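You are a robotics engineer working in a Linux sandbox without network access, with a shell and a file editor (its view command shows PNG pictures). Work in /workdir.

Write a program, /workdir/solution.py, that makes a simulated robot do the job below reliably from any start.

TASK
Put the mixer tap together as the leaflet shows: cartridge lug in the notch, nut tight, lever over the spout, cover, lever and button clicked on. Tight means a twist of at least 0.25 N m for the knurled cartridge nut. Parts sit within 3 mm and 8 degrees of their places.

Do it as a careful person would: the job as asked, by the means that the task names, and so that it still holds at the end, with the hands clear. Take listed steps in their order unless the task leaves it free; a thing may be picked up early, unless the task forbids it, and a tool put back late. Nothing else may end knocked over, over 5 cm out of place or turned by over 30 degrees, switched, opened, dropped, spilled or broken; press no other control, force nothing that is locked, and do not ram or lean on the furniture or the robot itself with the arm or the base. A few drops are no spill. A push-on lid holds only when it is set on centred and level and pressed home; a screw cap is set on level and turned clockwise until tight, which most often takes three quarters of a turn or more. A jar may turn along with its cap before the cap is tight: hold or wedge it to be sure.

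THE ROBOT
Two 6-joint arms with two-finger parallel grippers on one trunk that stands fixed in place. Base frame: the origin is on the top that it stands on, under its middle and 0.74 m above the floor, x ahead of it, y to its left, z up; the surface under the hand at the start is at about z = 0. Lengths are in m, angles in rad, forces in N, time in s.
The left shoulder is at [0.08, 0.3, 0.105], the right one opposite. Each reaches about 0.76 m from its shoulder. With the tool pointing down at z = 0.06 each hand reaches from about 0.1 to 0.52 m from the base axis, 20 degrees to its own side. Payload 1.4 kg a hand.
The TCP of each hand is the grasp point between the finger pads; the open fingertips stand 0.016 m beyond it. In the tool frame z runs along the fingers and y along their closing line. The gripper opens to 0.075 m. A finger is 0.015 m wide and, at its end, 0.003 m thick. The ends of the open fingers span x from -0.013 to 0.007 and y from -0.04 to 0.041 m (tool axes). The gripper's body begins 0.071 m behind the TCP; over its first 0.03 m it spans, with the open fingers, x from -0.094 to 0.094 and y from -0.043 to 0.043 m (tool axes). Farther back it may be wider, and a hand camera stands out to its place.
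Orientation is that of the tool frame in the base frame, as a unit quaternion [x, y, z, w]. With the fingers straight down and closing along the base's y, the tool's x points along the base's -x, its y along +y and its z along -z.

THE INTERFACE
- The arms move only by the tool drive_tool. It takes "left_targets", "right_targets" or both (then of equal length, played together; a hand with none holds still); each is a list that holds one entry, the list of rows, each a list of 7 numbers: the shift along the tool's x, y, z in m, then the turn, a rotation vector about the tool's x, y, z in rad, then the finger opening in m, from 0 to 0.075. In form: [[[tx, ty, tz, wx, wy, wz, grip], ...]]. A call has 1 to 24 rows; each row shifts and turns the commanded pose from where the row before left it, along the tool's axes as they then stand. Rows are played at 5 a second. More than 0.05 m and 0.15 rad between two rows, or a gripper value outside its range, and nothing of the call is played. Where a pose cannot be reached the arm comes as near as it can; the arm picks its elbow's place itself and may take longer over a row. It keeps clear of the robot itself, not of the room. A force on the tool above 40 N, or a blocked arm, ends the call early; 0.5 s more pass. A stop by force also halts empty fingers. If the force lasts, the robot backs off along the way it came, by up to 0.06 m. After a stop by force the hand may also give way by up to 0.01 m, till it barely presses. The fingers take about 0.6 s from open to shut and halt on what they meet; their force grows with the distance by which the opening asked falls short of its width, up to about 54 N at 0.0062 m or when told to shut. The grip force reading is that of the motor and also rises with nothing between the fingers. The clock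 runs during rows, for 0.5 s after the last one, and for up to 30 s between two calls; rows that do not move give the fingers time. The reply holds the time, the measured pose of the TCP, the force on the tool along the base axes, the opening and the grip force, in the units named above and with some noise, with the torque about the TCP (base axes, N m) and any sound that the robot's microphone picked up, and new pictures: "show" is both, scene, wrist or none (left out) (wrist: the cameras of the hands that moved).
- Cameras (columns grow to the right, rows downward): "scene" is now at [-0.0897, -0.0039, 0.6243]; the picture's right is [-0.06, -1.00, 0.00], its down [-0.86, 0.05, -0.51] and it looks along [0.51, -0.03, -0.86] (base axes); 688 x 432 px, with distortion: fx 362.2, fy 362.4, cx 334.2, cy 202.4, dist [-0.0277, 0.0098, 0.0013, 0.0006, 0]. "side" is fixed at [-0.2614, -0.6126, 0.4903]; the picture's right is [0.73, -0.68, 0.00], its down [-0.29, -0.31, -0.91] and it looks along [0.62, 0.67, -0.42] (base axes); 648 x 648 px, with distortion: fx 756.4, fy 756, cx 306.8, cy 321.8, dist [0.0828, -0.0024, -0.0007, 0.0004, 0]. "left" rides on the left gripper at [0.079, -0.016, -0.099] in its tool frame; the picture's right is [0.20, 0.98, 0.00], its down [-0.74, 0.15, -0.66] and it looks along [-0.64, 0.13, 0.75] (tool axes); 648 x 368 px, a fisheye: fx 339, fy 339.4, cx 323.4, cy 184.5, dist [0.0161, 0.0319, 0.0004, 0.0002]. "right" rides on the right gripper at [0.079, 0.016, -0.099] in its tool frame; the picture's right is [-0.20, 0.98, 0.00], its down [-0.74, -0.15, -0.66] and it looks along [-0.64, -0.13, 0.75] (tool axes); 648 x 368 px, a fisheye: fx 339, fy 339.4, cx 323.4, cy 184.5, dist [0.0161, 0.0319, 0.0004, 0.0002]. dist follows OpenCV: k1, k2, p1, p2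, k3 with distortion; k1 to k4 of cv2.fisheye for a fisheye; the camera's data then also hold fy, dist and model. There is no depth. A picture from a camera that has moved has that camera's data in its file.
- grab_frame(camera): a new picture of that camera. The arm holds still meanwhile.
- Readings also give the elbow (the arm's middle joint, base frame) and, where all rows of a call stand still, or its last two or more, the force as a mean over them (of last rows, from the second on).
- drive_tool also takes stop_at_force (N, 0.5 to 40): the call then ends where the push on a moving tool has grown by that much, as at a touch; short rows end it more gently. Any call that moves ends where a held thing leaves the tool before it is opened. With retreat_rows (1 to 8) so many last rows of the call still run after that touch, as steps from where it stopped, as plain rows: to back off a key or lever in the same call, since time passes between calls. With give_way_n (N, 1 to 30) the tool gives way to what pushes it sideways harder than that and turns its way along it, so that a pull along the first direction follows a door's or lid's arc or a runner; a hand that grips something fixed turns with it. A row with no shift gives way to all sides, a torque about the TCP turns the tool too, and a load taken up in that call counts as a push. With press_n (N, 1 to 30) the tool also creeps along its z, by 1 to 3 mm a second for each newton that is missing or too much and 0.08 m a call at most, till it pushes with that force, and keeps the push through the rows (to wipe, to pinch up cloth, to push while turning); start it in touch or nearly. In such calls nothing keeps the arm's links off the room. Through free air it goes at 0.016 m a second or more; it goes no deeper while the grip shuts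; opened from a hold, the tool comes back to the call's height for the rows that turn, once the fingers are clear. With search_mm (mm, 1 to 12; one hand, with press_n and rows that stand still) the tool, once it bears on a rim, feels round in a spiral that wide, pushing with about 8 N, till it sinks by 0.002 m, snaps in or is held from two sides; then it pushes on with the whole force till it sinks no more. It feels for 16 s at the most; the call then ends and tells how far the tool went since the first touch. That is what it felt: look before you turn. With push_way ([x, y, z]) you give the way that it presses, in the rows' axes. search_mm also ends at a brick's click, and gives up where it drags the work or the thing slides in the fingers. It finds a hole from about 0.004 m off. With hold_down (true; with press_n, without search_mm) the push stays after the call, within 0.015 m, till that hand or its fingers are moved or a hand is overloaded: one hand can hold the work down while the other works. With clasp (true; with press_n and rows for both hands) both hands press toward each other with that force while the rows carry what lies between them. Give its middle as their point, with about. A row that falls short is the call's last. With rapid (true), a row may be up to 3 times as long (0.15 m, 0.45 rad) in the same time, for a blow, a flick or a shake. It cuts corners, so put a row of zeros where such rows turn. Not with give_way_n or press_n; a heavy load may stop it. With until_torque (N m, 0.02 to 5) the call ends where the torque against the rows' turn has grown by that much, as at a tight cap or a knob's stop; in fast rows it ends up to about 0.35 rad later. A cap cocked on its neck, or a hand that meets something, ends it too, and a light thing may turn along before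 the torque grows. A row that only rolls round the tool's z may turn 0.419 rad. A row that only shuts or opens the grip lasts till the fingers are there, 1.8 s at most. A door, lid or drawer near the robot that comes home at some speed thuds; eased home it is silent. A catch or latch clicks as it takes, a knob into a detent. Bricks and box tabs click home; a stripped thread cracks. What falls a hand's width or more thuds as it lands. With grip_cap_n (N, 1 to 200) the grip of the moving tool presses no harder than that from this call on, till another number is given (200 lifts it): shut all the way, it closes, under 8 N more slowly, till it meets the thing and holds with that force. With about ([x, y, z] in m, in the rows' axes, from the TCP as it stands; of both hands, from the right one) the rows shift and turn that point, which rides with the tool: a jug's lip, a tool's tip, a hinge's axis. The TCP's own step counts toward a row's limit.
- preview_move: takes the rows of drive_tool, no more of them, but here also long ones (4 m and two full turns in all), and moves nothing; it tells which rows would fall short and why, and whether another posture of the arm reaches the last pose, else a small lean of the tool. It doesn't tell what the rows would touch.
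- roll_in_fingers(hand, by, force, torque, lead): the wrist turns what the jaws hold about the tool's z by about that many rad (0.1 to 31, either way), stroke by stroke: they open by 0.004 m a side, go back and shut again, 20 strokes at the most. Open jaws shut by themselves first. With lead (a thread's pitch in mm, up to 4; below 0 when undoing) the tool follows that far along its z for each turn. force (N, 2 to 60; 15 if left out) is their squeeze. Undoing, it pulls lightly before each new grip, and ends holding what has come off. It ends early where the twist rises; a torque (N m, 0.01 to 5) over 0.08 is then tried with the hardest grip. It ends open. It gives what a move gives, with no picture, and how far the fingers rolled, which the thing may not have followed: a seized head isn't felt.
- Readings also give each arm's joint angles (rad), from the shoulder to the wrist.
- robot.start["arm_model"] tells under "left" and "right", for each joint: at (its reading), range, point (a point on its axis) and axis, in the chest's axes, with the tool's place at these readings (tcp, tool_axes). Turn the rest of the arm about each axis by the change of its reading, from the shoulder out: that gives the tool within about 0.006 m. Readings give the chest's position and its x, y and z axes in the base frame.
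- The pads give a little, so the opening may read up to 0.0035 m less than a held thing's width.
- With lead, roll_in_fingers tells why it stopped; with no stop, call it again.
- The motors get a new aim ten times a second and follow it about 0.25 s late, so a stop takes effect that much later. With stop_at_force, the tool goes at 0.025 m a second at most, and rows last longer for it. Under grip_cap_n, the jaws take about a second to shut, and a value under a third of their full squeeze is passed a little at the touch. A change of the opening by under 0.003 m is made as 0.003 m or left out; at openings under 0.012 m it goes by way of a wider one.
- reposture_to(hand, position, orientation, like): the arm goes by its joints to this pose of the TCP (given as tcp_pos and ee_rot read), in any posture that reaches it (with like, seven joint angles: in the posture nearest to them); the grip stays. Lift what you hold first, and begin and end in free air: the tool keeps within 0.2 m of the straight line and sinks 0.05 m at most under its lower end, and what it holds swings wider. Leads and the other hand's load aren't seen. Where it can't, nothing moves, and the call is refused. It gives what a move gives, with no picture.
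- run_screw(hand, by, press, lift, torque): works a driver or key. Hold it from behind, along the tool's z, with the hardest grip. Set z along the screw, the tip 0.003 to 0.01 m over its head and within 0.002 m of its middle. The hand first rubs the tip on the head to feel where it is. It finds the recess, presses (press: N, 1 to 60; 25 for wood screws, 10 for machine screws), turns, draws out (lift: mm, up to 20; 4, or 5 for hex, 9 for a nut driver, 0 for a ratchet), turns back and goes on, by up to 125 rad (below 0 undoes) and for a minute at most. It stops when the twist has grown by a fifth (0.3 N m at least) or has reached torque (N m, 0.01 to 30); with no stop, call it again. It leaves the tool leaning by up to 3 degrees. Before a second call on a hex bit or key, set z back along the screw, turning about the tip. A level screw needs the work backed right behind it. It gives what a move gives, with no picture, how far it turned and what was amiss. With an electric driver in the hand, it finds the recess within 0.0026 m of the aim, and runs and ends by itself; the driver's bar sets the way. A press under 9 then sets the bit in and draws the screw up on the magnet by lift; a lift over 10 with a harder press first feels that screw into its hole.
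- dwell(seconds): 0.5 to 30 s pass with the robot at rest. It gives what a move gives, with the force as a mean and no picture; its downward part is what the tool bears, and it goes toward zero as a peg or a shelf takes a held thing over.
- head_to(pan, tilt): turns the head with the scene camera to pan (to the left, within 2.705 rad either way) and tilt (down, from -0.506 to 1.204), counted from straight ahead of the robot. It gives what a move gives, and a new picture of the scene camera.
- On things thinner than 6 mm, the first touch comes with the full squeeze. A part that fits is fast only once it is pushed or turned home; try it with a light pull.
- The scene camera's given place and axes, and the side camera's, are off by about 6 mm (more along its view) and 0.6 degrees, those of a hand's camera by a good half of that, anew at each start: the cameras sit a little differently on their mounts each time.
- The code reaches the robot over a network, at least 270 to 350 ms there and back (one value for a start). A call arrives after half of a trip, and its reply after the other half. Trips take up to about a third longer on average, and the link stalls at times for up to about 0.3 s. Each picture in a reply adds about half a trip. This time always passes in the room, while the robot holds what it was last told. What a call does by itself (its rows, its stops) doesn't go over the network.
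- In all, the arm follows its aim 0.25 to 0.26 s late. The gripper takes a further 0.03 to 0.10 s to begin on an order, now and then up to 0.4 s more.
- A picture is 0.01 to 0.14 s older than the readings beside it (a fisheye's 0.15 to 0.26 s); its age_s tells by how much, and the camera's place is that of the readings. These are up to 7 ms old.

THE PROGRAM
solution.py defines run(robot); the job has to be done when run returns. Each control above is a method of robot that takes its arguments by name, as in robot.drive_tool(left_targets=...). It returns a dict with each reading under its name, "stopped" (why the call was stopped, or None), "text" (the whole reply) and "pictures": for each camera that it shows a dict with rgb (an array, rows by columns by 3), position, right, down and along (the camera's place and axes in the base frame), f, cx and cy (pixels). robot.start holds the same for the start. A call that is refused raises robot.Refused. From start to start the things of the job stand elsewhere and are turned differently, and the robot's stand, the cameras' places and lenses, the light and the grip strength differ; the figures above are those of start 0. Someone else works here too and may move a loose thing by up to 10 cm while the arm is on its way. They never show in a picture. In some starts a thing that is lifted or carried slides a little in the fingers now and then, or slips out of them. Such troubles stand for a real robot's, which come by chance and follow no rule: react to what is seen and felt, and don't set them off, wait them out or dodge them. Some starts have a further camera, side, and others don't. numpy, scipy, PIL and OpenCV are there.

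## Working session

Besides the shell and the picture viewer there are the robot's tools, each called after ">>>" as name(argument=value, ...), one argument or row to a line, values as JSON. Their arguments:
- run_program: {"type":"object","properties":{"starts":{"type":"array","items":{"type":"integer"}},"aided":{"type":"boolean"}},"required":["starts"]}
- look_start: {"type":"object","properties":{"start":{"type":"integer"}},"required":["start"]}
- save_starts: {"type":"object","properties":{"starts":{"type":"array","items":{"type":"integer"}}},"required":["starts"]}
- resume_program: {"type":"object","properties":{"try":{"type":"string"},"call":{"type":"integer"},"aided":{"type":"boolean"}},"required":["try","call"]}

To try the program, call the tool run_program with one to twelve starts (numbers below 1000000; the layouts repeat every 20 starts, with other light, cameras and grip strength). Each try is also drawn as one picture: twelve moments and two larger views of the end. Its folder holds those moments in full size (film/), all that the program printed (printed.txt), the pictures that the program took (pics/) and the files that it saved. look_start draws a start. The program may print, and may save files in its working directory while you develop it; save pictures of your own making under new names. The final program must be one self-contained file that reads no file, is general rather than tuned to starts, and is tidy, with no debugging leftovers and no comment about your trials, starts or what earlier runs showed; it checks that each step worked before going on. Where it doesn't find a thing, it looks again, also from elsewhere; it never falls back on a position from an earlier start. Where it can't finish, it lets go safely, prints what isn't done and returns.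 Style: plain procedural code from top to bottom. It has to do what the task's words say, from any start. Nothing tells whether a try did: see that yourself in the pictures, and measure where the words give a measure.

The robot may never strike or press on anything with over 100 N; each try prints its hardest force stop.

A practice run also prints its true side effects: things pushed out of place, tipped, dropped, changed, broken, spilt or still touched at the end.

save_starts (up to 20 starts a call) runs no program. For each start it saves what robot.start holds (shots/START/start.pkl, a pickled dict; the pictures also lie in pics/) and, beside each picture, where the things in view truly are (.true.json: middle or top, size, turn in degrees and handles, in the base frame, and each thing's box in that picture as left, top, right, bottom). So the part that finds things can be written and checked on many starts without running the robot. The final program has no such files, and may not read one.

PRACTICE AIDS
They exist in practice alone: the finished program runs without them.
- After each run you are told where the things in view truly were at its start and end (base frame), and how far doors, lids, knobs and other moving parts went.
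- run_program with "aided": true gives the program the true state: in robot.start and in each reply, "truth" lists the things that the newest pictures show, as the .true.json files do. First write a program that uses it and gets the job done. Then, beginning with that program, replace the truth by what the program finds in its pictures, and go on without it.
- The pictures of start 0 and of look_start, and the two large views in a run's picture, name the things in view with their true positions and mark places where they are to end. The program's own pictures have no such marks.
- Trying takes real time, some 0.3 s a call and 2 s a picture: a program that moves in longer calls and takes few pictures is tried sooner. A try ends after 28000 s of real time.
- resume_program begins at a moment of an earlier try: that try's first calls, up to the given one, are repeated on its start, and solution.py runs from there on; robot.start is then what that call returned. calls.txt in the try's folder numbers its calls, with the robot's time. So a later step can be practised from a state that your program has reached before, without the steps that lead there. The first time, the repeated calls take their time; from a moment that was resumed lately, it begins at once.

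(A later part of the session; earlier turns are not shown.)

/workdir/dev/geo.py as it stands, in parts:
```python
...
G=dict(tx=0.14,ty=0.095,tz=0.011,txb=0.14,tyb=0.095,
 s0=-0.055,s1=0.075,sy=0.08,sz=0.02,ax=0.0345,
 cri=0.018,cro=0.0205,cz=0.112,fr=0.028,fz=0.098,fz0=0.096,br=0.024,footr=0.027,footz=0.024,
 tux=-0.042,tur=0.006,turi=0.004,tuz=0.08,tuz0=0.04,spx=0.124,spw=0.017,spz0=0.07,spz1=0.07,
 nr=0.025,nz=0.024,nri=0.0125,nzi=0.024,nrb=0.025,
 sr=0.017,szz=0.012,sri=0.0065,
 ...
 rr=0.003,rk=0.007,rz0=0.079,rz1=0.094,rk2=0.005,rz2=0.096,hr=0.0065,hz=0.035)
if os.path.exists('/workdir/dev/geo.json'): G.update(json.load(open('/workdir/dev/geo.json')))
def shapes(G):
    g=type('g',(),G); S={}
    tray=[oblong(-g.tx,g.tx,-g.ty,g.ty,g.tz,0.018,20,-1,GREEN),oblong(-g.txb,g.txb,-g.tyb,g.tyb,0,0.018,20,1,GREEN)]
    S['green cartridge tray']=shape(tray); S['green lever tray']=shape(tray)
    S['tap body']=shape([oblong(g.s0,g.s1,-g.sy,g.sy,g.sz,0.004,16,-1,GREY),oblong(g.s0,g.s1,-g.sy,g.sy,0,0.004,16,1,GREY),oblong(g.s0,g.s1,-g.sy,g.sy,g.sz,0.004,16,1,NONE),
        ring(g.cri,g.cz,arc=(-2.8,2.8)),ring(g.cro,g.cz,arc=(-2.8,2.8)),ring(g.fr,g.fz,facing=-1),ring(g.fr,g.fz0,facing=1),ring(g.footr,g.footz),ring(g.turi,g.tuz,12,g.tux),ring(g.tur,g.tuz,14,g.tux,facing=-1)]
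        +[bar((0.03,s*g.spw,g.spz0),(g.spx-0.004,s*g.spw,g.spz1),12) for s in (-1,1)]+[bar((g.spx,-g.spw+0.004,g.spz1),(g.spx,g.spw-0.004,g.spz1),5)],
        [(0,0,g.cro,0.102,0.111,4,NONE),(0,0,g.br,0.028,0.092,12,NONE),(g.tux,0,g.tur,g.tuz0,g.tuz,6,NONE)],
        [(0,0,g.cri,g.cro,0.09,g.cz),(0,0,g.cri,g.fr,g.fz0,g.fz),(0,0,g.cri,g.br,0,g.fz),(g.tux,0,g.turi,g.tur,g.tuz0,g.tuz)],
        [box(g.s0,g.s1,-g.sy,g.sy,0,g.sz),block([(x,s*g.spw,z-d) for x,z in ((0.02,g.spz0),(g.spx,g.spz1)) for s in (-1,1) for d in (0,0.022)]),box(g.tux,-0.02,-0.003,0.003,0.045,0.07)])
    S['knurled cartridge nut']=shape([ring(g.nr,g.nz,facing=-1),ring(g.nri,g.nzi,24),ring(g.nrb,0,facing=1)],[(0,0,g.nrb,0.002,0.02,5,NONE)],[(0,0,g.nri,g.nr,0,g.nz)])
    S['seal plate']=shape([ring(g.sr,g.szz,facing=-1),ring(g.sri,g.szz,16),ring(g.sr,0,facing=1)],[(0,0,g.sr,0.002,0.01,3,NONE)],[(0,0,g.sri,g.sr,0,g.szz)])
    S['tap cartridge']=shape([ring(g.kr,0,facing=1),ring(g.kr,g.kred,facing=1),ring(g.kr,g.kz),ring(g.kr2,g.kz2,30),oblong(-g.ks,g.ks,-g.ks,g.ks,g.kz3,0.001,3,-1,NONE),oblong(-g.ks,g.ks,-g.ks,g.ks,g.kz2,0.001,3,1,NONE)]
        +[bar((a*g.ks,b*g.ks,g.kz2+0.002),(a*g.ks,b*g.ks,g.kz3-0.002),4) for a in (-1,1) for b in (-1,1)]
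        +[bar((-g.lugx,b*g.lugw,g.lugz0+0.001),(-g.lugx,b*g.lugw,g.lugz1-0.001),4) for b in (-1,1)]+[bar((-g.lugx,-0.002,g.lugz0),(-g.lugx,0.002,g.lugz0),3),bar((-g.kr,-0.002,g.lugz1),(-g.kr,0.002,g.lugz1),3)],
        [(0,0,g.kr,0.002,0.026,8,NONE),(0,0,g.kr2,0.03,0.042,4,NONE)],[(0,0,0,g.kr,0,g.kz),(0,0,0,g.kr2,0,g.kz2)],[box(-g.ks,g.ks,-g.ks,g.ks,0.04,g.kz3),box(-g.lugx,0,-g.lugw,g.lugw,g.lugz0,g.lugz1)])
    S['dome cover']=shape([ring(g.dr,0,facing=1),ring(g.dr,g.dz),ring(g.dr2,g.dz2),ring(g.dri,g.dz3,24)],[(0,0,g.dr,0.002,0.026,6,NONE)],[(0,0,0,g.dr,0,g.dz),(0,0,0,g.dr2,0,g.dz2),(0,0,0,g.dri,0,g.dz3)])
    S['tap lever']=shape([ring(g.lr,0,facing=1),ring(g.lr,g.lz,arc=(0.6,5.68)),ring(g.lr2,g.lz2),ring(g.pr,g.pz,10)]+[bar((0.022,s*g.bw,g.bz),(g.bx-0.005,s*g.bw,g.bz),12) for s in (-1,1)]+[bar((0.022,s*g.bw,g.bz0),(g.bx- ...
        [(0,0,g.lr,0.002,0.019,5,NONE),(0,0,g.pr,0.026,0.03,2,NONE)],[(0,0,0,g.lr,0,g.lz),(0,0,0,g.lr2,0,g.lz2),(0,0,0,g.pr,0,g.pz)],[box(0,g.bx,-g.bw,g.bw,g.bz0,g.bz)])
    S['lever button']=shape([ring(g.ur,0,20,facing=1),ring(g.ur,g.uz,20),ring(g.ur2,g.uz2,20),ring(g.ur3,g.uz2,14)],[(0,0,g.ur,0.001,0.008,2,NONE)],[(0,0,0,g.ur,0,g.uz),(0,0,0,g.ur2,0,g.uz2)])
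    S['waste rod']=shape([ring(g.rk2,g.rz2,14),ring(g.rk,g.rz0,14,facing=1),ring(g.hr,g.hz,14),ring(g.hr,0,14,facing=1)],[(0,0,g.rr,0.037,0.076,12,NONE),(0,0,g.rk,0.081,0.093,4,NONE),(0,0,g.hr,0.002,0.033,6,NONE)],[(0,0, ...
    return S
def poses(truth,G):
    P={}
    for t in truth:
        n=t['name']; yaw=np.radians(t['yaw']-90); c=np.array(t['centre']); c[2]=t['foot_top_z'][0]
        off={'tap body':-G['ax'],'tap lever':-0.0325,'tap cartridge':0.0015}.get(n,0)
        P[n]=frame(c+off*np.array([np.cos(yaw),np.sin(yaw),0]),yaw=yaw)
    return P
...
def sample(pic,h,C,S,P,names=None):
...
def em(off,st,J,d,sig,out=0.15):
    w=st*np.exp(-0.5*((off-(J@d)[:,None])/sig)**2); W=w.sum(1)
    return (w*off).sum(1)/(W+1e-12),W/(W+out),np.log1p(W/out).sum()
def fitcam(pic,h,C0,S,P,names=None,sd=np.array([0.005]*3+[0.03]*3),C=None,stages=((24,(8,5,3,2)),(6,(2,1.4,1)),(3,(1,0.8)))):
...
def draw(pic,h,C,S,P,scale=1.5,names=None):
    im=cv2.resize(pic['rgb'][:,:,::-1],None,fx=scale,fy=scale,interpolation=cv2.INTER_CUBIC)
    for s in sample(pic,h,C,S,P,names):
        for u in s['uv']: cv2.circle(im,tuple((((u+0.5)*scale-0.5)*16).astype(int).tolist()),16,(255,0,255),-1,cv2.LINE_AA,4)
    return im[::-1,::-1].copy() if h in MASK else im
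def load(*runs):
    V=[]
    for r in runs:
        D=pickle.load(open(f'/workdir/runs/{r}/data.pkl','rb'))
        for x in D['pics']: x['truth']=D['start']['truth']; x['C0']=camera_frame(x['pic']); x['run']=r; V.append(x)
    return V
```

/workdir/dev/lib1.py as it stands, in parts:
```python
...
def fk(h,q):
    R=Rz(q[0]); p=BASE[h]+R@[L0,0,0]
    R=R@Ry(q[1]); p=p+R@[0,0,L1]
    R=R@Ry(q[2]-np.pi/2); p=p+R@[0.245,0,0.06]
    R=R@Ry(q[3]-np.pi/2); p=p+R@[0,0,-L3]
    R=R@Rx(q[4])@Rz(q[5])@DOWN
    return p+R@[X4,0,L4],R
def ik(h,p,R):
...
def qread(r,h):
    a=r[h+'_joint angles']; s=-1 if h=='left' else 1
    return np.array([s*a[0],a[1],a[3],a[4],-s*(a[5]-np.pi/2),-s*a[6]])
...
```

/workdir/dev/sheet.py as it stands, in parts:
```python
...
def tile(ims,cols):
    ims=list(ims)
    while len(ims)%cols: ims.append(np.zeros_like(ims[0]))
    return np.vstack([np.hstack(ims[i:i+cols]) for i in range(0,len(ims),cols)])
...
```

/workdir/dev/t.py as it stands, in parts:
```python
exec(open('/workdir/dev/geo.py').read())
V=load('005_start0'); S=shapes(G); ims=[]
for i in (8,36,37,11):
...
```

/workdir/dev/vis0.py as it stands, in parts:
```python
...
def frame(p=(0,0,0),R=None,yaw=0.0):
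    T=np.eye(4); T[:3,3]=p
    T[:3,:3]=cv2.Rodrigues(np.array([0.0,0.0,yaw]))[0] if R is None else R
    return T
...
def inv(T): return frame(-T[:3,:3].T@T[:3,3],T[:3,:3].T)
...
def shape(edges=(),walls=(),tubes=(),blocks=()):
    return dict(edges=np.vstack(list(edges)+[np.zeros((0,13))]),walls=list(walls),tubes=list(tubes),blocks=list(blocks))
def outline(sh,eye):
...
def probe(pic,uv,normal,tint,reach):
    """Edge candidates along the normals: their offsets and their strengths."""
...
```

View /workdir/pics/m.png

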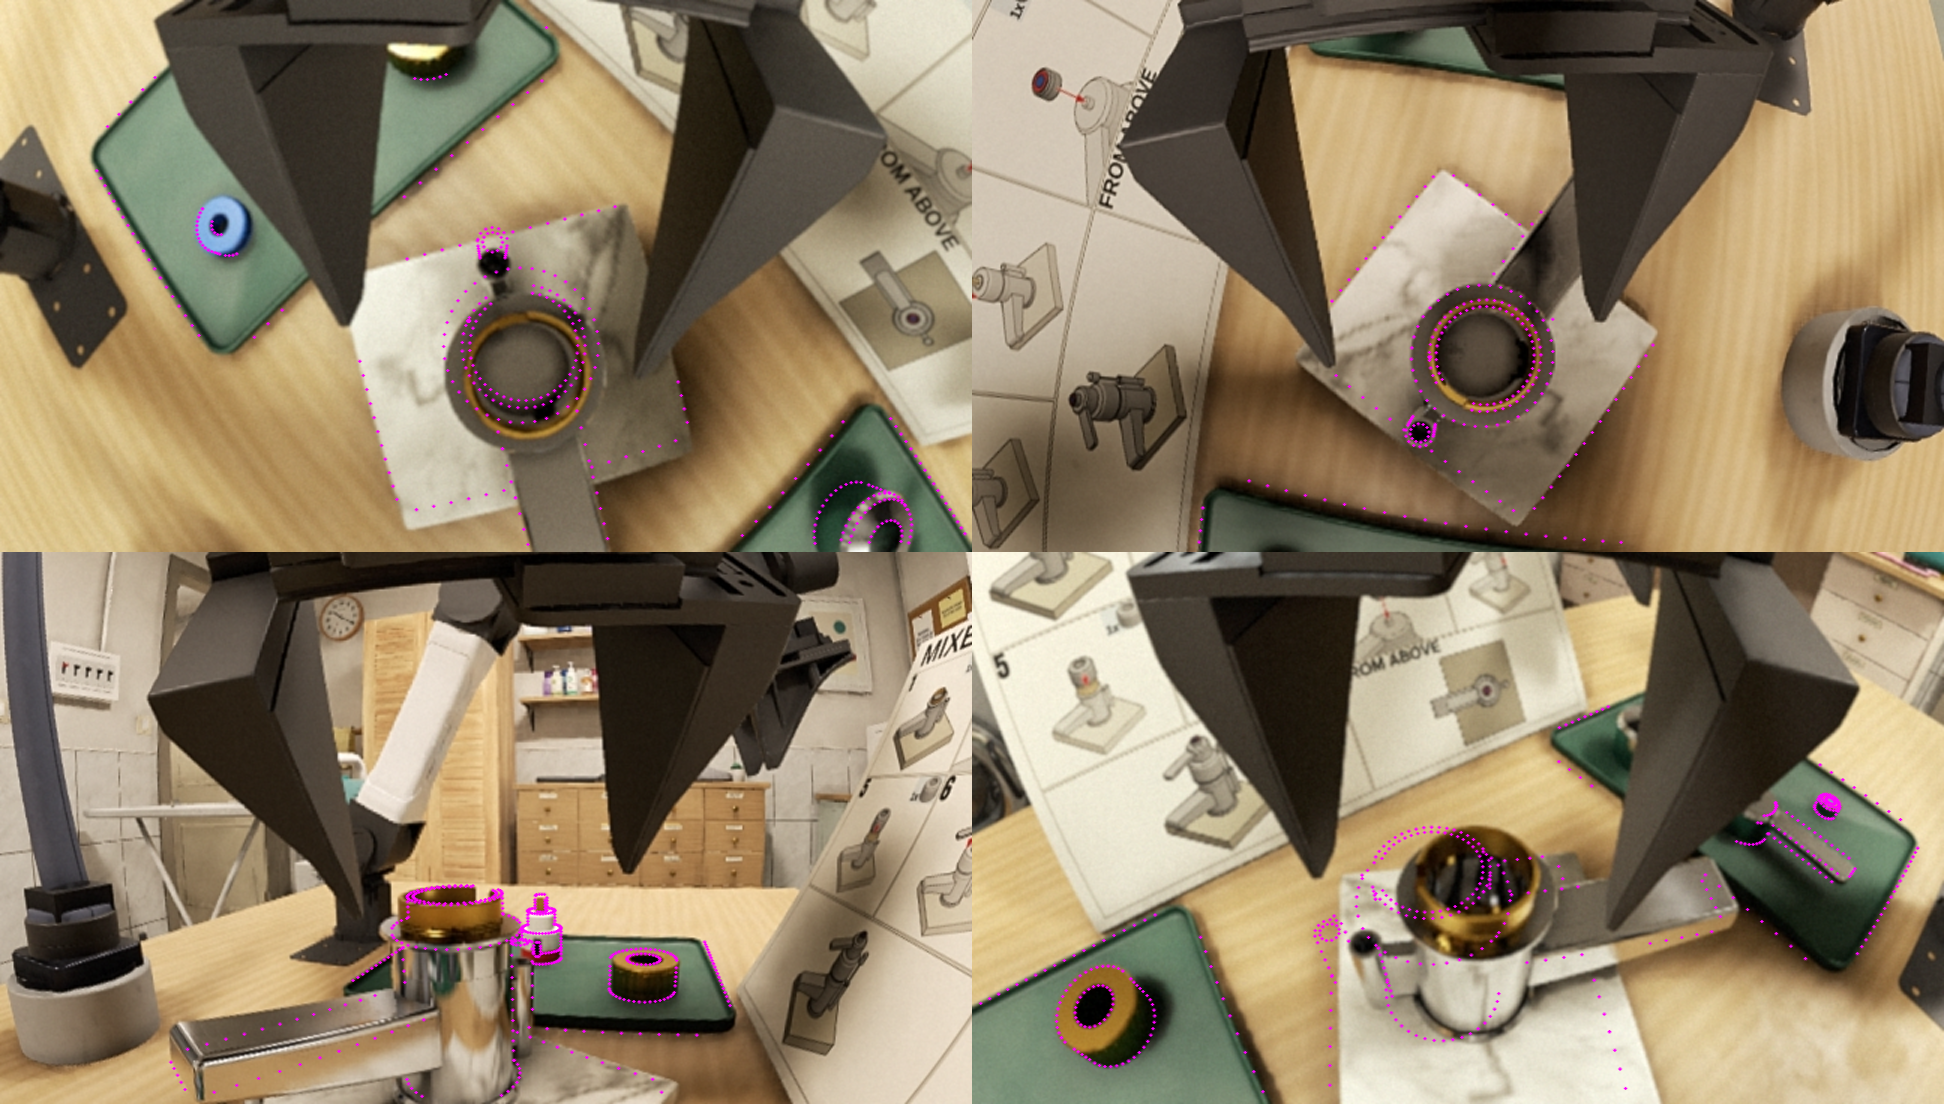

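```bash
cd /workdir/dev; cat > geo.json <<'EOF'
{"s0":-0.065,"s1":0.075,"ax":0.0245,"spx":0.114,"tuz":0.075,"tux":-0.04,"spz0":0.076,"spz1":0.078,"cro":0.021,"cri":0.0185,"tx":0.139,"ty":0.094}
EOF
cat > ba.py <<'EOF'
exec(open('/workdir/dev/geo.py').read())
V=load('005_start0')+load('004_start0')[:9]
FIX=['cz','kz3','lz2x','tz','tuz0','rz2','uz2','dz3','pz','szz']
keys=[k for k in G if k not in FIX]; G0=dict(G)
names=list(shapes(G)); P0=None
dP={n:np.zeros(3) for n in names}
def PP(v,G):
    P=poses(v['truth'],G); return {n:P[n]@frame([*dP[n][:2],0],yaw=dP[n][2]) for n in names}
for rnd,sig in enumerate((3,2.5,2,1.5,1.2,1,1,0.8,0.8)):
    S=shapes(G); Sk={k:shapes({**G,k:G[k]+1e-5}) for k in keys}
    m=len(keys)+3*len(names); HH=np.zeros((m,m)); bb=np.zeros(m); tot=0
    for v in V:
        P=PP(v,G)
        if rnd in (0,2,4): v['C'],v['sc'],v['H']=fitcam(v['pic'],v['h'],v['C0'],S,P)
        else: v['C'],v['sc'],v['H']=fitcam(v['pic'],v['h'],v['C0'],S,P,C=v['C'],stages=((4,(sig,)),))
        sm=sample(v['pic'],v['h'],v['C'],S,P); tot+=v['sc']
        cat=lambda k:np.vstack([s[k] for s in sm]); off,st=probe(v['pic'],cat('uv'),cat('nrm'),cat('E')[:,10:],8); Jc=cat('Jcam')
        Jg=[]
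        for s in sm:
            J=np.zeros((len(s['uv']),m))
            for j,k in enumerate(keys):
                if k=='ax':
                    if s['n']=='tap body': J[:,j]=-s['Jobj'][:,0]
                    continue
                a,b=Sk[k][s['n']],S[s['n']]
                if np.array_equal(a['edges'],b['edges']) and a['walls']==b['walls']: continue
                J[:,j]=np.sum((outline(a,s['eye'])[0][s['ok'],:3]-s['E'][:,:3])/1e-5*s['Jobj'],1)
            j=len(keys)+3*names.index(s['n']); J[:,j:j+2]=s['Jobj'][:,:2]; J[:,j+2]=np.cross(s['E'][:,:3],s['Jobj'])[:,2]
            Jg.append(J)
        Jg=np.vstack(Jg); y,w,_=em(off,st,Jc,np.zeros(6),sig)
        sd=np.array([0.005]*3+[0.03]*3); D=inv(v['C0'])@v['C']; x=np.r_[D[:3,3],cv2.Rodrigues(D[:3,:3])[0].ravel()]
        Hc=Jc.T@(Jc*w[:,None])+np.diag(sd**-2); Hx=Jg.T@(Jc*w[:,None])
        HH+=Jg.T@(Jg*w[:,None])-Hx@np.linalg.solve(Hc,Hx.T); bb+=Jg.T@(w*y)-Hx@np.linalg.solve(Hc,Jc.T@(w*y)-x/sd**2)
    sd=np.r_[[0.002]*len(keys),[0.0001,0.0001,0.002]*len(names)]; x=np.r_[[G[k]-G0[k] for k in keys],np.concatenate([dP[n] for n in names])]
    d=np.linalg.solve(HH+np.diag(sd**-2),bb-x/sd**2)*1.3
    for j,k in enumerate(keys): G[k]+=d[j]
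    for j,n in enumerate(names): dP[n]+=d[len(keys)+3*j:][:3]
    print(rnd,tot/len(V),np.abs(d).max())
print({k:round(1000*float(x),1) for k,x in G.items()}); print({n:(x*1000).round(1) for n,x in dP.items()})
json.dump({k:float(x) for k,x in G.items()},open('geo.json','w'))
for i,v in enumerate(V):
    D=inv(v['C0'])@v['C']; print(i,v['h'],v['tag'][:10],round(v['sc'],2),(D[:3,3]*1000).round(1),np.degrees(cv2.Rodrigues(D[:3,:3])[0].ravel()).round(2))
pickle.dump([(v['C'],v['H'],v['sc']) for v in V],open('ba.pkl','wb'))
S=shapes(G)
cv2.imwrite('/workdir/pics/m.png',tile([draw(V[i]['pic'],V[i]['h'],V[i]['C'],S,PP(V[i],G)) for i in (8,36,37,11,22,1)],2))
EOF
time OMP_NUM_THREADS=1 python3 ba.py
```

```text
0 1.2908420798264437 0.005122025115183005
1 1.884087326052656 0.002472030364182009
2 1.409069550661763 0.0010998444926283385
3 1.7240435787158834 0.00078649350700603
4 1.4532625242679214 0.0009921853666735544
5 1.572822322943856 0.0010061600205197134
6 1.5824198322634684 0.0004901940873260116
7 1.4948804170669618 0.0007100240936166632
8 1.4994700513365171 0.0005099107669429563
{'tx': 138.5, 'ty': 93.0, 'tz': 11.0, 'txb': 138.6, 'tyb': 93.4, 's0': -64.5, 's1': 74.3, 'sy': 79.5, 'sz': 20.5, 'ax': 24.3, 'cri': 19.0, 'cro': 19.0, 'cz': 112.0, 'fr': 28.5, 'fz': 100.2, 'fz0': 99.5, 'br': 24.8, 'footr': 26.9, 'footz': 27.3, 'tux': -43.0, 'tur': 5.6, 'turi': 5.6, 'tuz': 71.7, 'tuz0': 40.0, 'spx': 111.4, 'spw': 14.1, 'spz0': 74.0, 'spz1': 82.5, 'nr': 25.1, 'nz': 23.4, 'nri': 12.7, 'nzi': 24.1, 'nrb': 25.2, 'sr': 16.8, 'szz': 12.0, 'sri': 6.6, 'kr': 17.6, 'kz': 26.8, 'kred': 11.5, 'kr2': 12.2, 'kz2': 41.2, 'ks': 4.2, 'kz3': 58.0, 'lugx': 20.4, 'lugw': 3.3, 'lugz0': 9.4, 'lugz1': 23.7, 'dr': 28.8, 'dz': 28.6, 'dr2': 26.1, 'dz2': 33.3, 'dri': 13.2, 'dz3': 37.0, 'lr': 21.0, 'lz': 21.7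, 'lr2': 17.9, 'lz2': 24.7, 'pr': 3.6, 'pz': 31.0, 'bx': 85.4, 'bw': 9.4, 'bz': 21.9, 'bz0': 20.6, 'ur': 8.9, 'uz': 10.2, 'ur2': 8.5, 'uz2': 11.0, 'ur3': 7.6, 'rr': 2.3, 'rk': 6.7, 'rz0': 79.7, 'rz1': 94.0, 'rk2': 4.9, 'rz2': 96.0, 'hr': 7.2, 'hz': 34.4}
{'green cartridge tray': array([ 0.2,  0.1, -2.6]), 'green lever tray': array([-0. ,  0.1,  0.7]), 'tap body': array([0. , 0. , 6.3]), 'knurled cartridge nut': array([-0.3,  0.1,  0. ]), 'seal plate': array([0.2, 0.2, 0. ]), 'tap cartridge': array([0.5, 0. , 0.2]), 'dome cover': array([ 0.1,  0. , -0.1]), 'tap lever': array([-0.3,  0. ,  0.6]), 'lever button': array([-0.,  0., -0.]), 'waste rod': array([ 0.2, -0.1,  0. ])}
0 left tap cartri 1.42 [-0.5  4.   5.7] [ 1.86 -0.4   0.32]
1 left tap cartri 1.35 [ 4.3  1.9 11.5] [-1.64 -1.15 -0.71]
2 left tap cartri 1.36 [ 4.  -1.8  0.6] [0.62 0.84 1.67]
3 left tap cartri 1.47 [4.1 6.8 7.6] [ 1.65 -0.22  0.83]
4 left tap cartri 1.57 [2.7 1.2 3.1] [0.36 0.33 1.63]
5 left tap cartri 1.56 [0.6 5.  6. ] [0.96 0.43 1.23]
6 left tap cartri 1.53 [5.5 3.9 6.3] [ 0.45 -1.62 -0.87]
7 left tap cartri 1.34 [ 5.  -2.1  8.7] [-0.89 -1.92 -0.87]
8 left tap body 1.57 [0.7 7.8 7.2] [0.58 0.38 0.42]
9 left tap body 1.28 [6.2 2.7 2.9] [ 0.86 -0.34 -0.57]
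10 left tap body 1.47 [ 3.  -5.   5.2] [-0.61 -1.74 -1.08]
11 left tap body 1.44 [9.4 1.7 8.1] [ 1.53 -0.53  0.72]
12 left tap body 1.62 [ 4.2  2.4 14.4] [-0.53  0.53  2.36]
13 left tap body 1.52 [-2.3  4.8  5. ] [0.22 0.76 0.34]
14 left tap body 1.46 [ 5.7 -4.1  5.7] [ 0.99 -1.9  -0.51]
15 left tap body 1.27 [ 2.7 -0.3  4.8] [ 0.45 -1.16 -0.58]
16 right dome cover 1.58 [ 1.3 -6.1 -0.5] [0.01 0.42 2.49]
17 right dome cover 1.43 [ 4.7  0.2 -5.2] [-0.42 -0.95  2.94]
18 right dome cover 1.51 [-0.  -2.  -1.6] [ 1.48 -0.07  1.31]
19 right dome cover 1.54 [9.6 0.8 0.2] [-0.06 -2.24 -0.11]
20 right tap lever 1.66 [-0.2 -3.6 -6.6] [ 0.66 -0.02  2.62]
21 right tap lever 1.4 [ 3.7  3.2 -3.6] [-0.76 -1.18  2.11]
22 right tap lever 1.47 [11.9  5.2 -1. ] [ 0.3  -2.37  0.69]
23 right tap lever 1.47 [ 3.9  5.9 -1. ] [ 1.27 -1.99  1.22]
24 right tap lever 1.61 [ 6.2 -4.4 -6.6] [-0.63 -0.71  2.36]
25 right tap lever 1.59 [12.9  2.5 -3.9] [ 0.26 -2.48  0.53]
26 right tap lever 1.59 [ 3.6 -0.3 -5.6] [ 0.21 -1.13  2.65]
27 right tap lever 1.6 [ 6.5  6.5 -2.7] [ 0.87 -1.74  1.1 ]
28 right lever butt 1.52 [ 8.7  5.1 -4.4] [ 0.08 -1.4   2.4 ]
29 right lever butt 1.5 [ 3.8  2.2 -1.5] [-1.01 -0.9   2.34]
30 right lever butt 1.53 [ 4.3 -4.4 -5.5] [-1.38 -0.79  2.35]
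31 right lever butt 1.13 [13.3  2.1 -2.7] [ 0.77 -2.91  0.85]
32 right waste rod 1.56 [ 4.6 -4.8 -4.3] [-0.17 -0.2   2.32]
33 right waste rod 1.65 [6.2 1.  0.1] [ 1.03 -1.33 -0.07]
34 right waste rod 1.52 [ 5.8  2.3 -1.5] [-0.85 -1.41  2.6 ]
35 right waste rod 1.58 [ 5.3  3.5 -2.7] [ 1.12 -1.06  2.21]
36 right tap body 1.56 [12.5  6.7 -0.6] [-0.44 -3.16  1.02]
37 right tap body 1.61 [  7.7  -1.7 -10.7] [-0.05 -0.92  3.4 ]
38 right tap body 1.62 [-1.3  0.8 -7. ] [ 2.17 -1.32  1.58]
39 right tap body 1.53 [ 8.2  8.4 -6. ] [ 0.79 -1.99  2.26]
40 right tap body 1.64 [14.3  8.6 -9.6] [ 0.5  -2.51  2.16]
41 right tap body 1.63 [ 3.3  7.1 -1.6] [ 1.31 -2.83  1.02]
42 right tap body 1.56 [ 5.4  6.6 -8.9] [ 1.37 -2.2   2.66]
43 right tap body 1.7 [ 8.7  9.8 -4.1] [ 0.59 -3.01  1.7 ]
44 left knurled ca 1.5 [ 4.5 -4.8  7.8] [-1.33 -1.72 -0.59]
45 left knurled ca 1.31 [5.6 1.2 7.4] [ 1.3  -1.48 -0.33]
46 left knurled ca 1.58 [-0.   5.6  6.7] [1.04 0.49 1.47]
47 left knurled ca 1.56 [6.5 0.2 5.5] [ 0.62 -1.84 -0.73]
48 left knurled ca 1.48 [ 3.8 -4.4  7.6] [-1.52 -1.21 -0.31]
49 left seal plate 1.4 [6.5 4.1 7.2] [ 1.26 -0.53 -0.28]
50 left seal plate 1.49 [ 4.8  2.9 12.7] [0.51 0.42 2.09]
51 left seal plate 1.24 [ 2.4 -1.3  5.7] [-0.21 -1.09 -0.26]
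52 left seal plate 1.41 [6.7 0.7 5.8] [ 1.33 -1.58 -0.09]
real	0m25.136s
user	0m24.804s
sys	0m0.324s
```

View /workdir/pics/m.png

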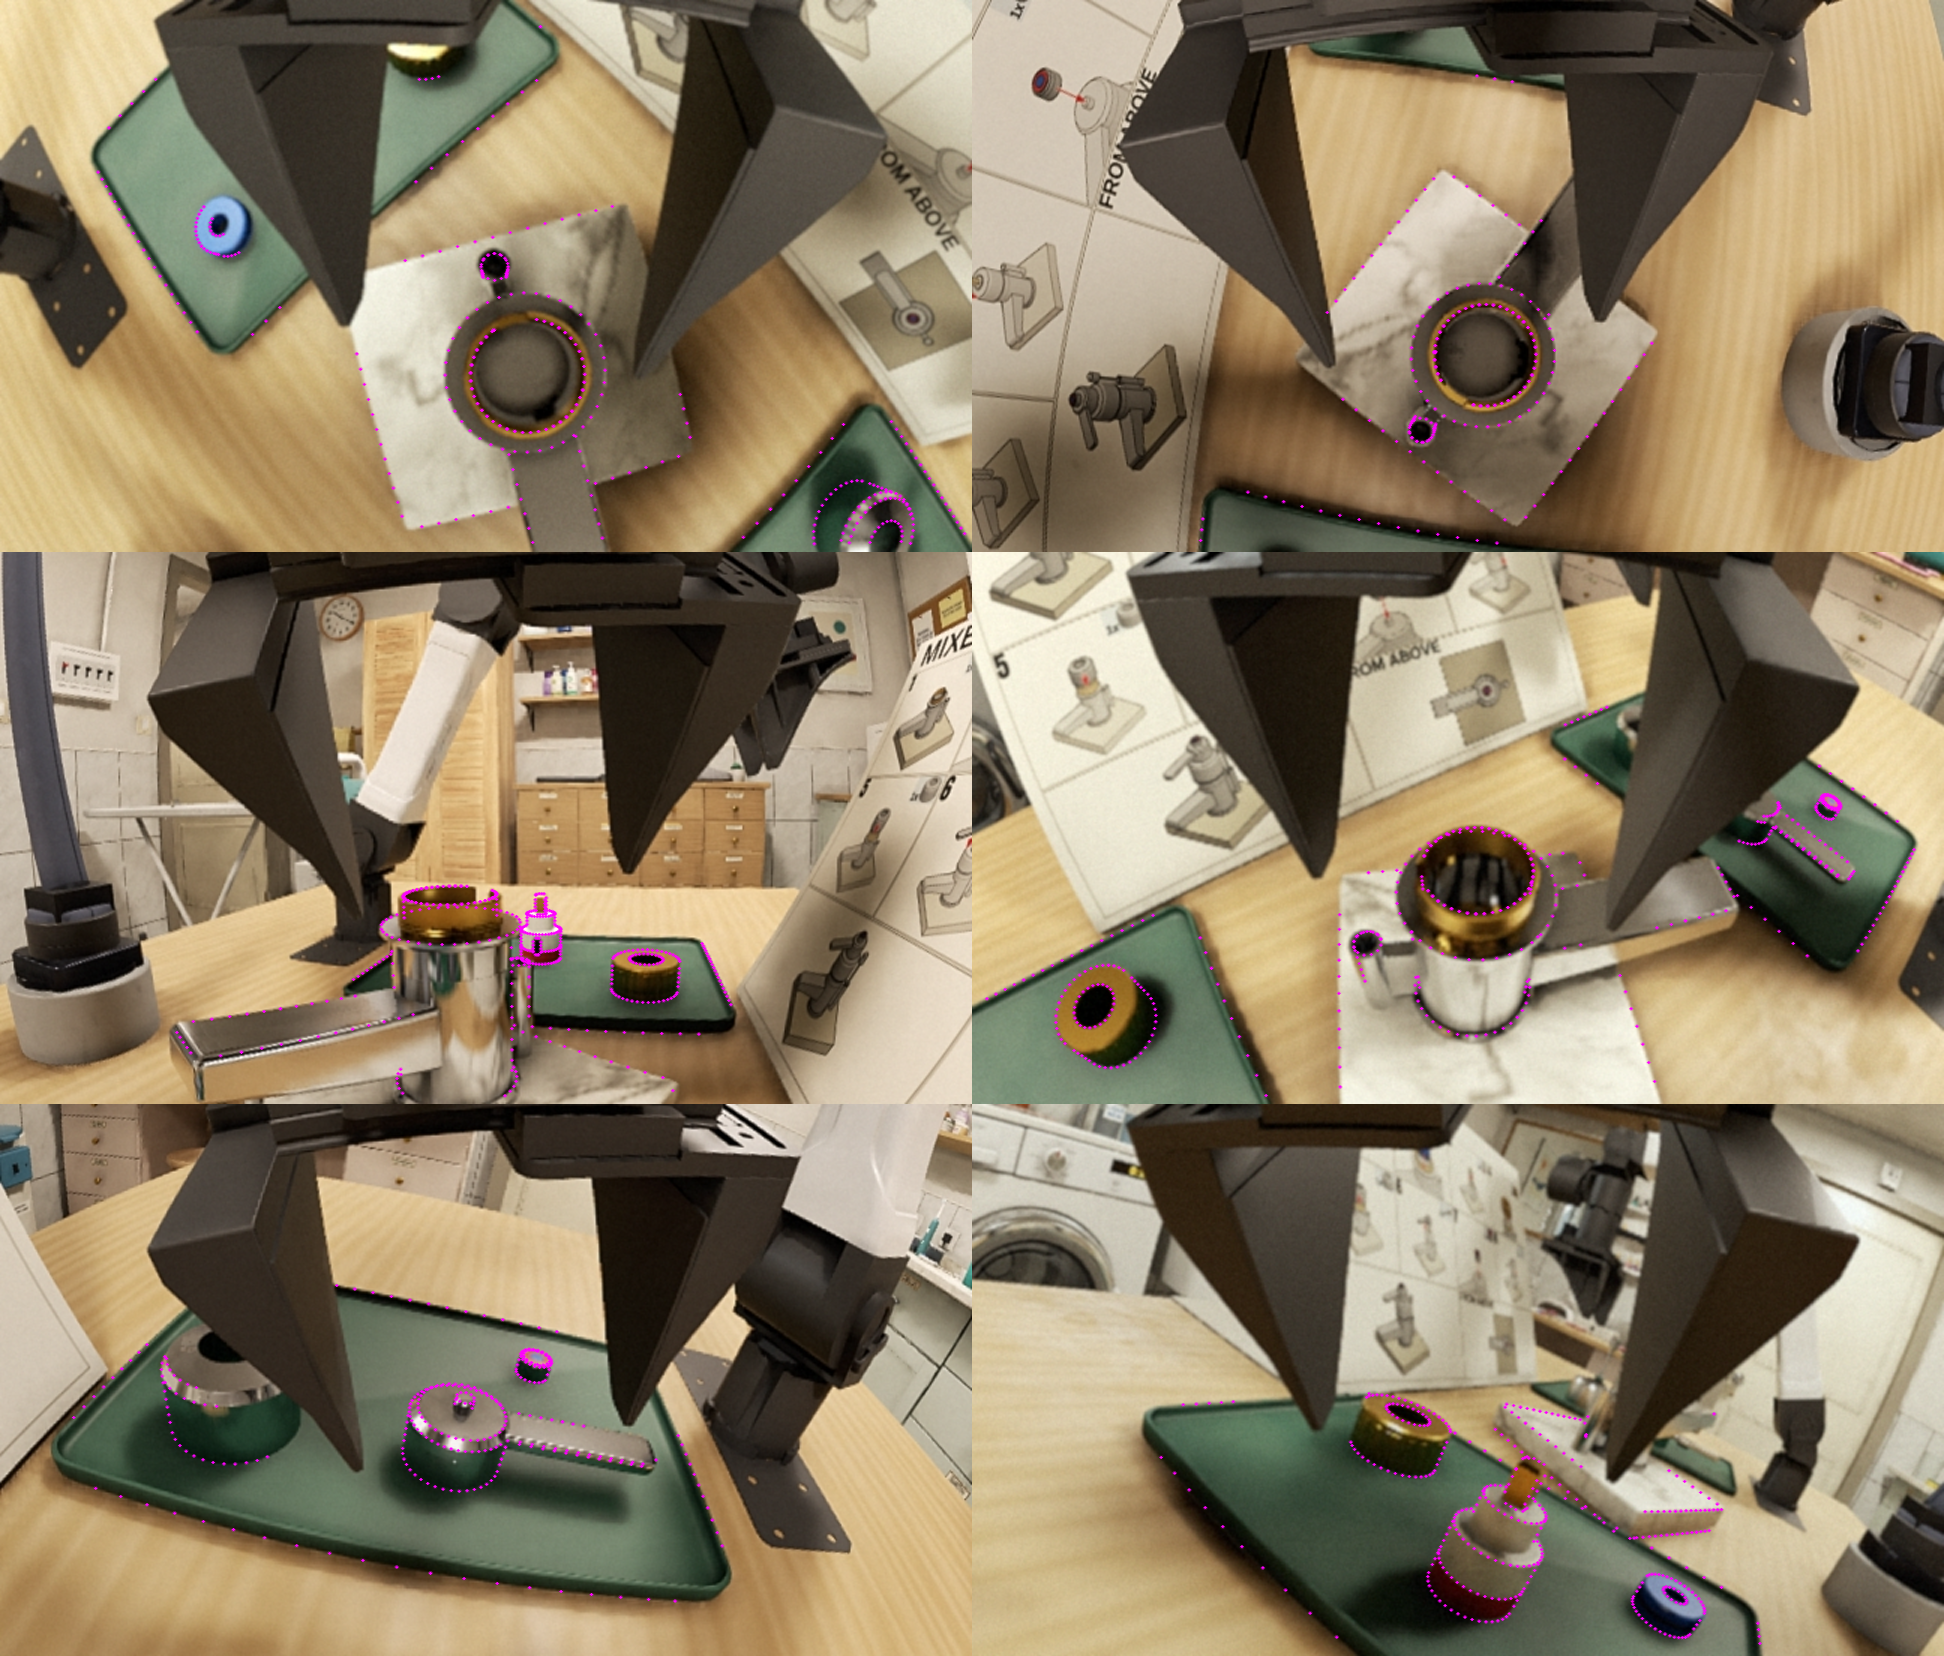

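```bash
cd /workdir/dev; python3 - <<'EOF'
import json
G=json.load(open('geo.json'))
G.update(cri=0.0183,cro=0.0208,turi=0.0035,tur=0.006,bw=0.0105,bz=0.022,bz0=0.014,ur=0.0095,uz=0.0092,ur2=0.0075,ur3=0.0042,spw=0.015,fz0=0.098,rr=0.0025)
json.dump(G,open('geo.json','w'))
s=open('ba.py').read()
s=s.replace("enumerate((3,2.5,2,1.5,1.2,1,1,0.8,0.8))","enumerate((0.9,0.9,0.8,0.8,0.7,0.7,0.7))").replace("rnd in (0,2,4)","rnd in (0,)").replace("for i,v in enumerate(V):","for i,v in enumerate(V[:0]):")
open('ba.py','w').write(s)
EOF
OMP_NUM_THREADS=1 python3 ba.py | tail -2
cat > kerr.py <<'EOF'
exec(open('/workdir/dev/geo.py').read()); S_=None
exec(open('/workdir/dev/lib1.py').read())
V=load('005_start0')+load('004_start0')[:9]; B=pickle.load(open('ba.pkl','rb'))
logs={r:pickle.load(open(f'/workdir/runs/{r}/data.pkl','rb'))['log'] for r in ('005_start0','004_start0')}
def tw(D): return np.r_[D[:3,3],cv2.Rodrigues(D[:3,:3])[0].ravel()]
for h in ('left','right'):
    rows=[]
    for v,(C,H,sc) in zip(V,B):
        if v['h']!=h or sc<1.2: continue
        q=qread(v['r'],h); l=[l for l in logs[v['run']] if l['r']['time_s']==v['r']['time_s']][0]; lag=q-ik(h,*l['cmd'][:2])
        M=inv(frame(*fk(h,q)))@v['C0']
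        J=np.array([tw(inv(v['C0'])@frame(*fk(h,q+1e-5*e))@M)/1e-5 for e in np.eye(6)]).T
        p,R=fk(h,q); com=p+R@[0.03,0,-0.14]
        # gravity torque ~ d(height of hand)/dq
        g=np.array([((lambda a:a[0]+a[1]@[0.03,0,-0.14])(fk(h,q+1e-5*e))[2]-com[2])/1e-5 for e in np.eye(6)])
        rows.append((tw(inv(v['C0'])@C),J,q,lag,g,H))
    print(h,len(rows),np.array([np.sqrt(np.diag(np.linalg.inv(r[5]+np.eye(6)))) for r in rows]).mean(0)*([1000]*3+[57]*3))
    dead=np.radians([.35,.8,.8,.8,.85,.95])
    for name,f in dict(mount=lambda J,q,l,g:np.eye(6),offs=lambda J,q,l,g:np.c_[np.eye(6),J],back=lambda J,q,l,g:np.c_[np.eye(6),J,J*np.clip(l/dead,-1,1)],
        grav=lambda J,q,l,g:np.c_[np.eye(6),J,J*g/0.2],both=lambda J,q,l,g:np.c_[np.eye(6),J,J*np.clip(l/dead,-1,1),J*g/0.2],
        gain=lambda J,q,l,g:np.c_[np.eye(6),J,J*np.clip(l/dead,-1,1),J*g/0.2,J*(q-[0,.4,1.4,1,0,0])],
        ecc=lambda J,q,l,g:np.c_[np.eye(6),J,J*np.clip(l/dead,-1,1),J*g/0.2,J*np.sin(q),J*np.cos(q)]).items():
        W=np.array([1/0.001]*3+[1/0.005]*3); A=np.vstack([f(*r[1:5])*W[:,None] for r in rows]); b=np.concatenate([r[0]*W for r in rows])
        sd=np.r_[[0.003]*3,[0.006]*3,[0.03]*(A.shape[1]-6)]
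        x=np.linalg.solve(A.T@A+np.diag(sd**-2),A.T@b); res=((b-A@x).reshape(-1,6)/W)
        print(name,res.std(0)*([1000]*3+[57.3]*3))
        if name in('both','gain'): print('   ',x[:3]*1000,np.degrees(x[3:6]),'\n',np.degrees(x[6:]).reshape(-1,6).round(2))
EOF
python3 kerr.py
```

```text
{'tx': 138.6, 'ty': 92.7, 'tz': 11.0, 'txb': 138.6, 'tyb': 93.6, 's0': -64.7, 's1': 74.3, 'sy': 79.5, 'sz': 20.6, 'ax': 24.2, 'cri': 18.9, 'cro': 21.0, 'cz': 112.0, 'fr': 28.6, 'fz': 100.1, 'fz0': 99.7, 'br': 24.9, 'footr': 27.0, 'footz': 28.5, 'tux': -43.9, 'tur': 6.5, 'turi': 5.1, 'tuz': 71.9, 'tuz0': 40.0, 'spx': 110.6, 'spw': 14.2, 'spz0': 74.2, 'spz1': 82.9, 'nr': 24.9, 'nz': 23.6, 'nri': 12.6, 'nzi': 24.3, 'nrb': 25.0, 'sr': 16.7, 'szz': 12.0, 'sri': 6.5, 'kr': 17.6, 'kz': 26.7, 'kred': 11.5, 'kr2': 12.2, 'kz2': 41.1, 'ks': 4.2, 'kz3': 58.0, 'lugx': 20.3, 'lugw': 3.3, 'lugz0': 9.4, 'lugz1': 23.7, 'dr': 28.8, 'dz': 28.7, 'dr2': 26.2, 'dz2': 33.3, 'dri': 13.3, 'dz3': 37.0, 'lr': 21.0, 'lz': 21.7, 'lr2': 18.0, 'lz2': 24.7, 'pr': 3.9, 'pz': 31.0, 'bx': 85.7, 'bw': 9.7, 'bz': 21.3, 'bz0': 16.2, 'ur': 9.3, 'uz': 9.6, 'ur2': 7.8, 'uz2': 11.0, 'ur3': 4.1, 'rr': 2.4, 'rk': 6.7, 'rz0': 79.8, 'rz1': 94.0, 'rk2': 4.9, 'rz2': 96.0, 'hr': 7.2, 'hz': 34.4}
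{'green cartridge tray': array([ 0.1, -0. , -0.2]), 'green lever tray': array([0. , 0. , 0.2]), 'tap body': array([ 0. , -0.1,  4.8]), 'knurled cartridge nut': array([-0.1,  0.1,  0. ]), 'seal plate': array([0.1, 0.1, 0. ]), 'tap cartridge': array([ 0.3, -0. ,  0.5]), 'dome cover': array([ 0., -0., -0.]), 'tap lever': array([-0.2,  0.1,  0.6]), 'lever button': array([0., 0., 0.]), 'waste rod': array([ 0.1, -0. ,  0. ])}
left 24 [0.2889 0.3044 0.2252 0.0835 0.0788 0.0536]
mount [2.7689 3.4642 2.8538 0.9725 1.0662 1.0269]
offs [1.7763 1.9516 1.8242 0.9843 1.149  1.0231]
back [1.4723 1.7665 1.7581 0.9718 1.1246 0.9947]
grav [1.8118 1.852  1.6576 0.9829 1.1426 1.0214]
both [1.521  1.6343 1.6137 0.9717 1.121  0.9929]
    [4.2143 0.6958 6.5402] [ 0.2535 -0.6115  0.2393] 
 [[ 0.55  1.21 -1.76  0.72 -0.75 -0.25]
 [ 0.51  0.09 -0.05  0.07 -0.21  0.31]
 [-0.    0.32 -1.08 -0.39 -0.6  -1.71]]
gain [1.5613 1.3764 1.2379 0.9758 1.1014 0.9831]
    [2.9019 1.6033 5.4542] [ 0.2739 -0.6232  0.2323] 
 [[ 0.23  1.46 -1.76  0.39 -0.6  -0.85]
 [ 0.26  0.09 -0.07  0.04 -0.08  0.32]
 [-0.    0.5  -1.37 -0.87 -1.53 -1.95]
 [-0.69  0.67  0.05  0.63  1.48  0.37]]
ecc [1.4594 1.1967 1.0967 0.9754 1.1068 0.9837]
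right 28 [0.3043 0.3203 0.2119 0.0832 0.0784 0.0544]
mount [4.0929 4.62   2.8187 0.8747 0.9306 0.8875]
offs [2.3832 1.8652 2.0496 0.9153 0.8847 0.8856]
back [2.2213 1.6963 1.9406 0.9139 0.8794 0.8847]
grav [2.2443 1.9546 1.8306 0.9062 0.879  0.8847]
both [2.1229 1.7173 1.7514 0.9078 0.8767 0.885 ]
    [ 3.626  -0.123  -4.1241] [ 0.3106 -1.4833  1.7452] 
 [[-1.32  0.73 -1.52  1.58  0.9  -0.6 ]
 [ 0.26 -0.01  0.03  0.28 -0.11 -0.45]
 [-0.    0.04 -0.42 -1.62 -2.26 -0.35]]
gain [1.8806 1.4754 1.4193 0.9006 0.884  0.8864]
    [ 3.4567  0.3461 -4.716 ] [ 0.3051 -1.4815  1.7476] 
 [[-0.84  2.13 -1.43  1.62  0.72 -0.83]
 [ 0.11  0.07 -0.02  0.13  0.05 -0.35]
 [-0.    0.97 -0.95 -0.75 -2.08  0.42]
 [-0.95  1.05 -0.72 -0.95  0.33  0.36]]
ecc [1.8928 1.4471 1.3891 0.9034 0.8818 0.8855]
```

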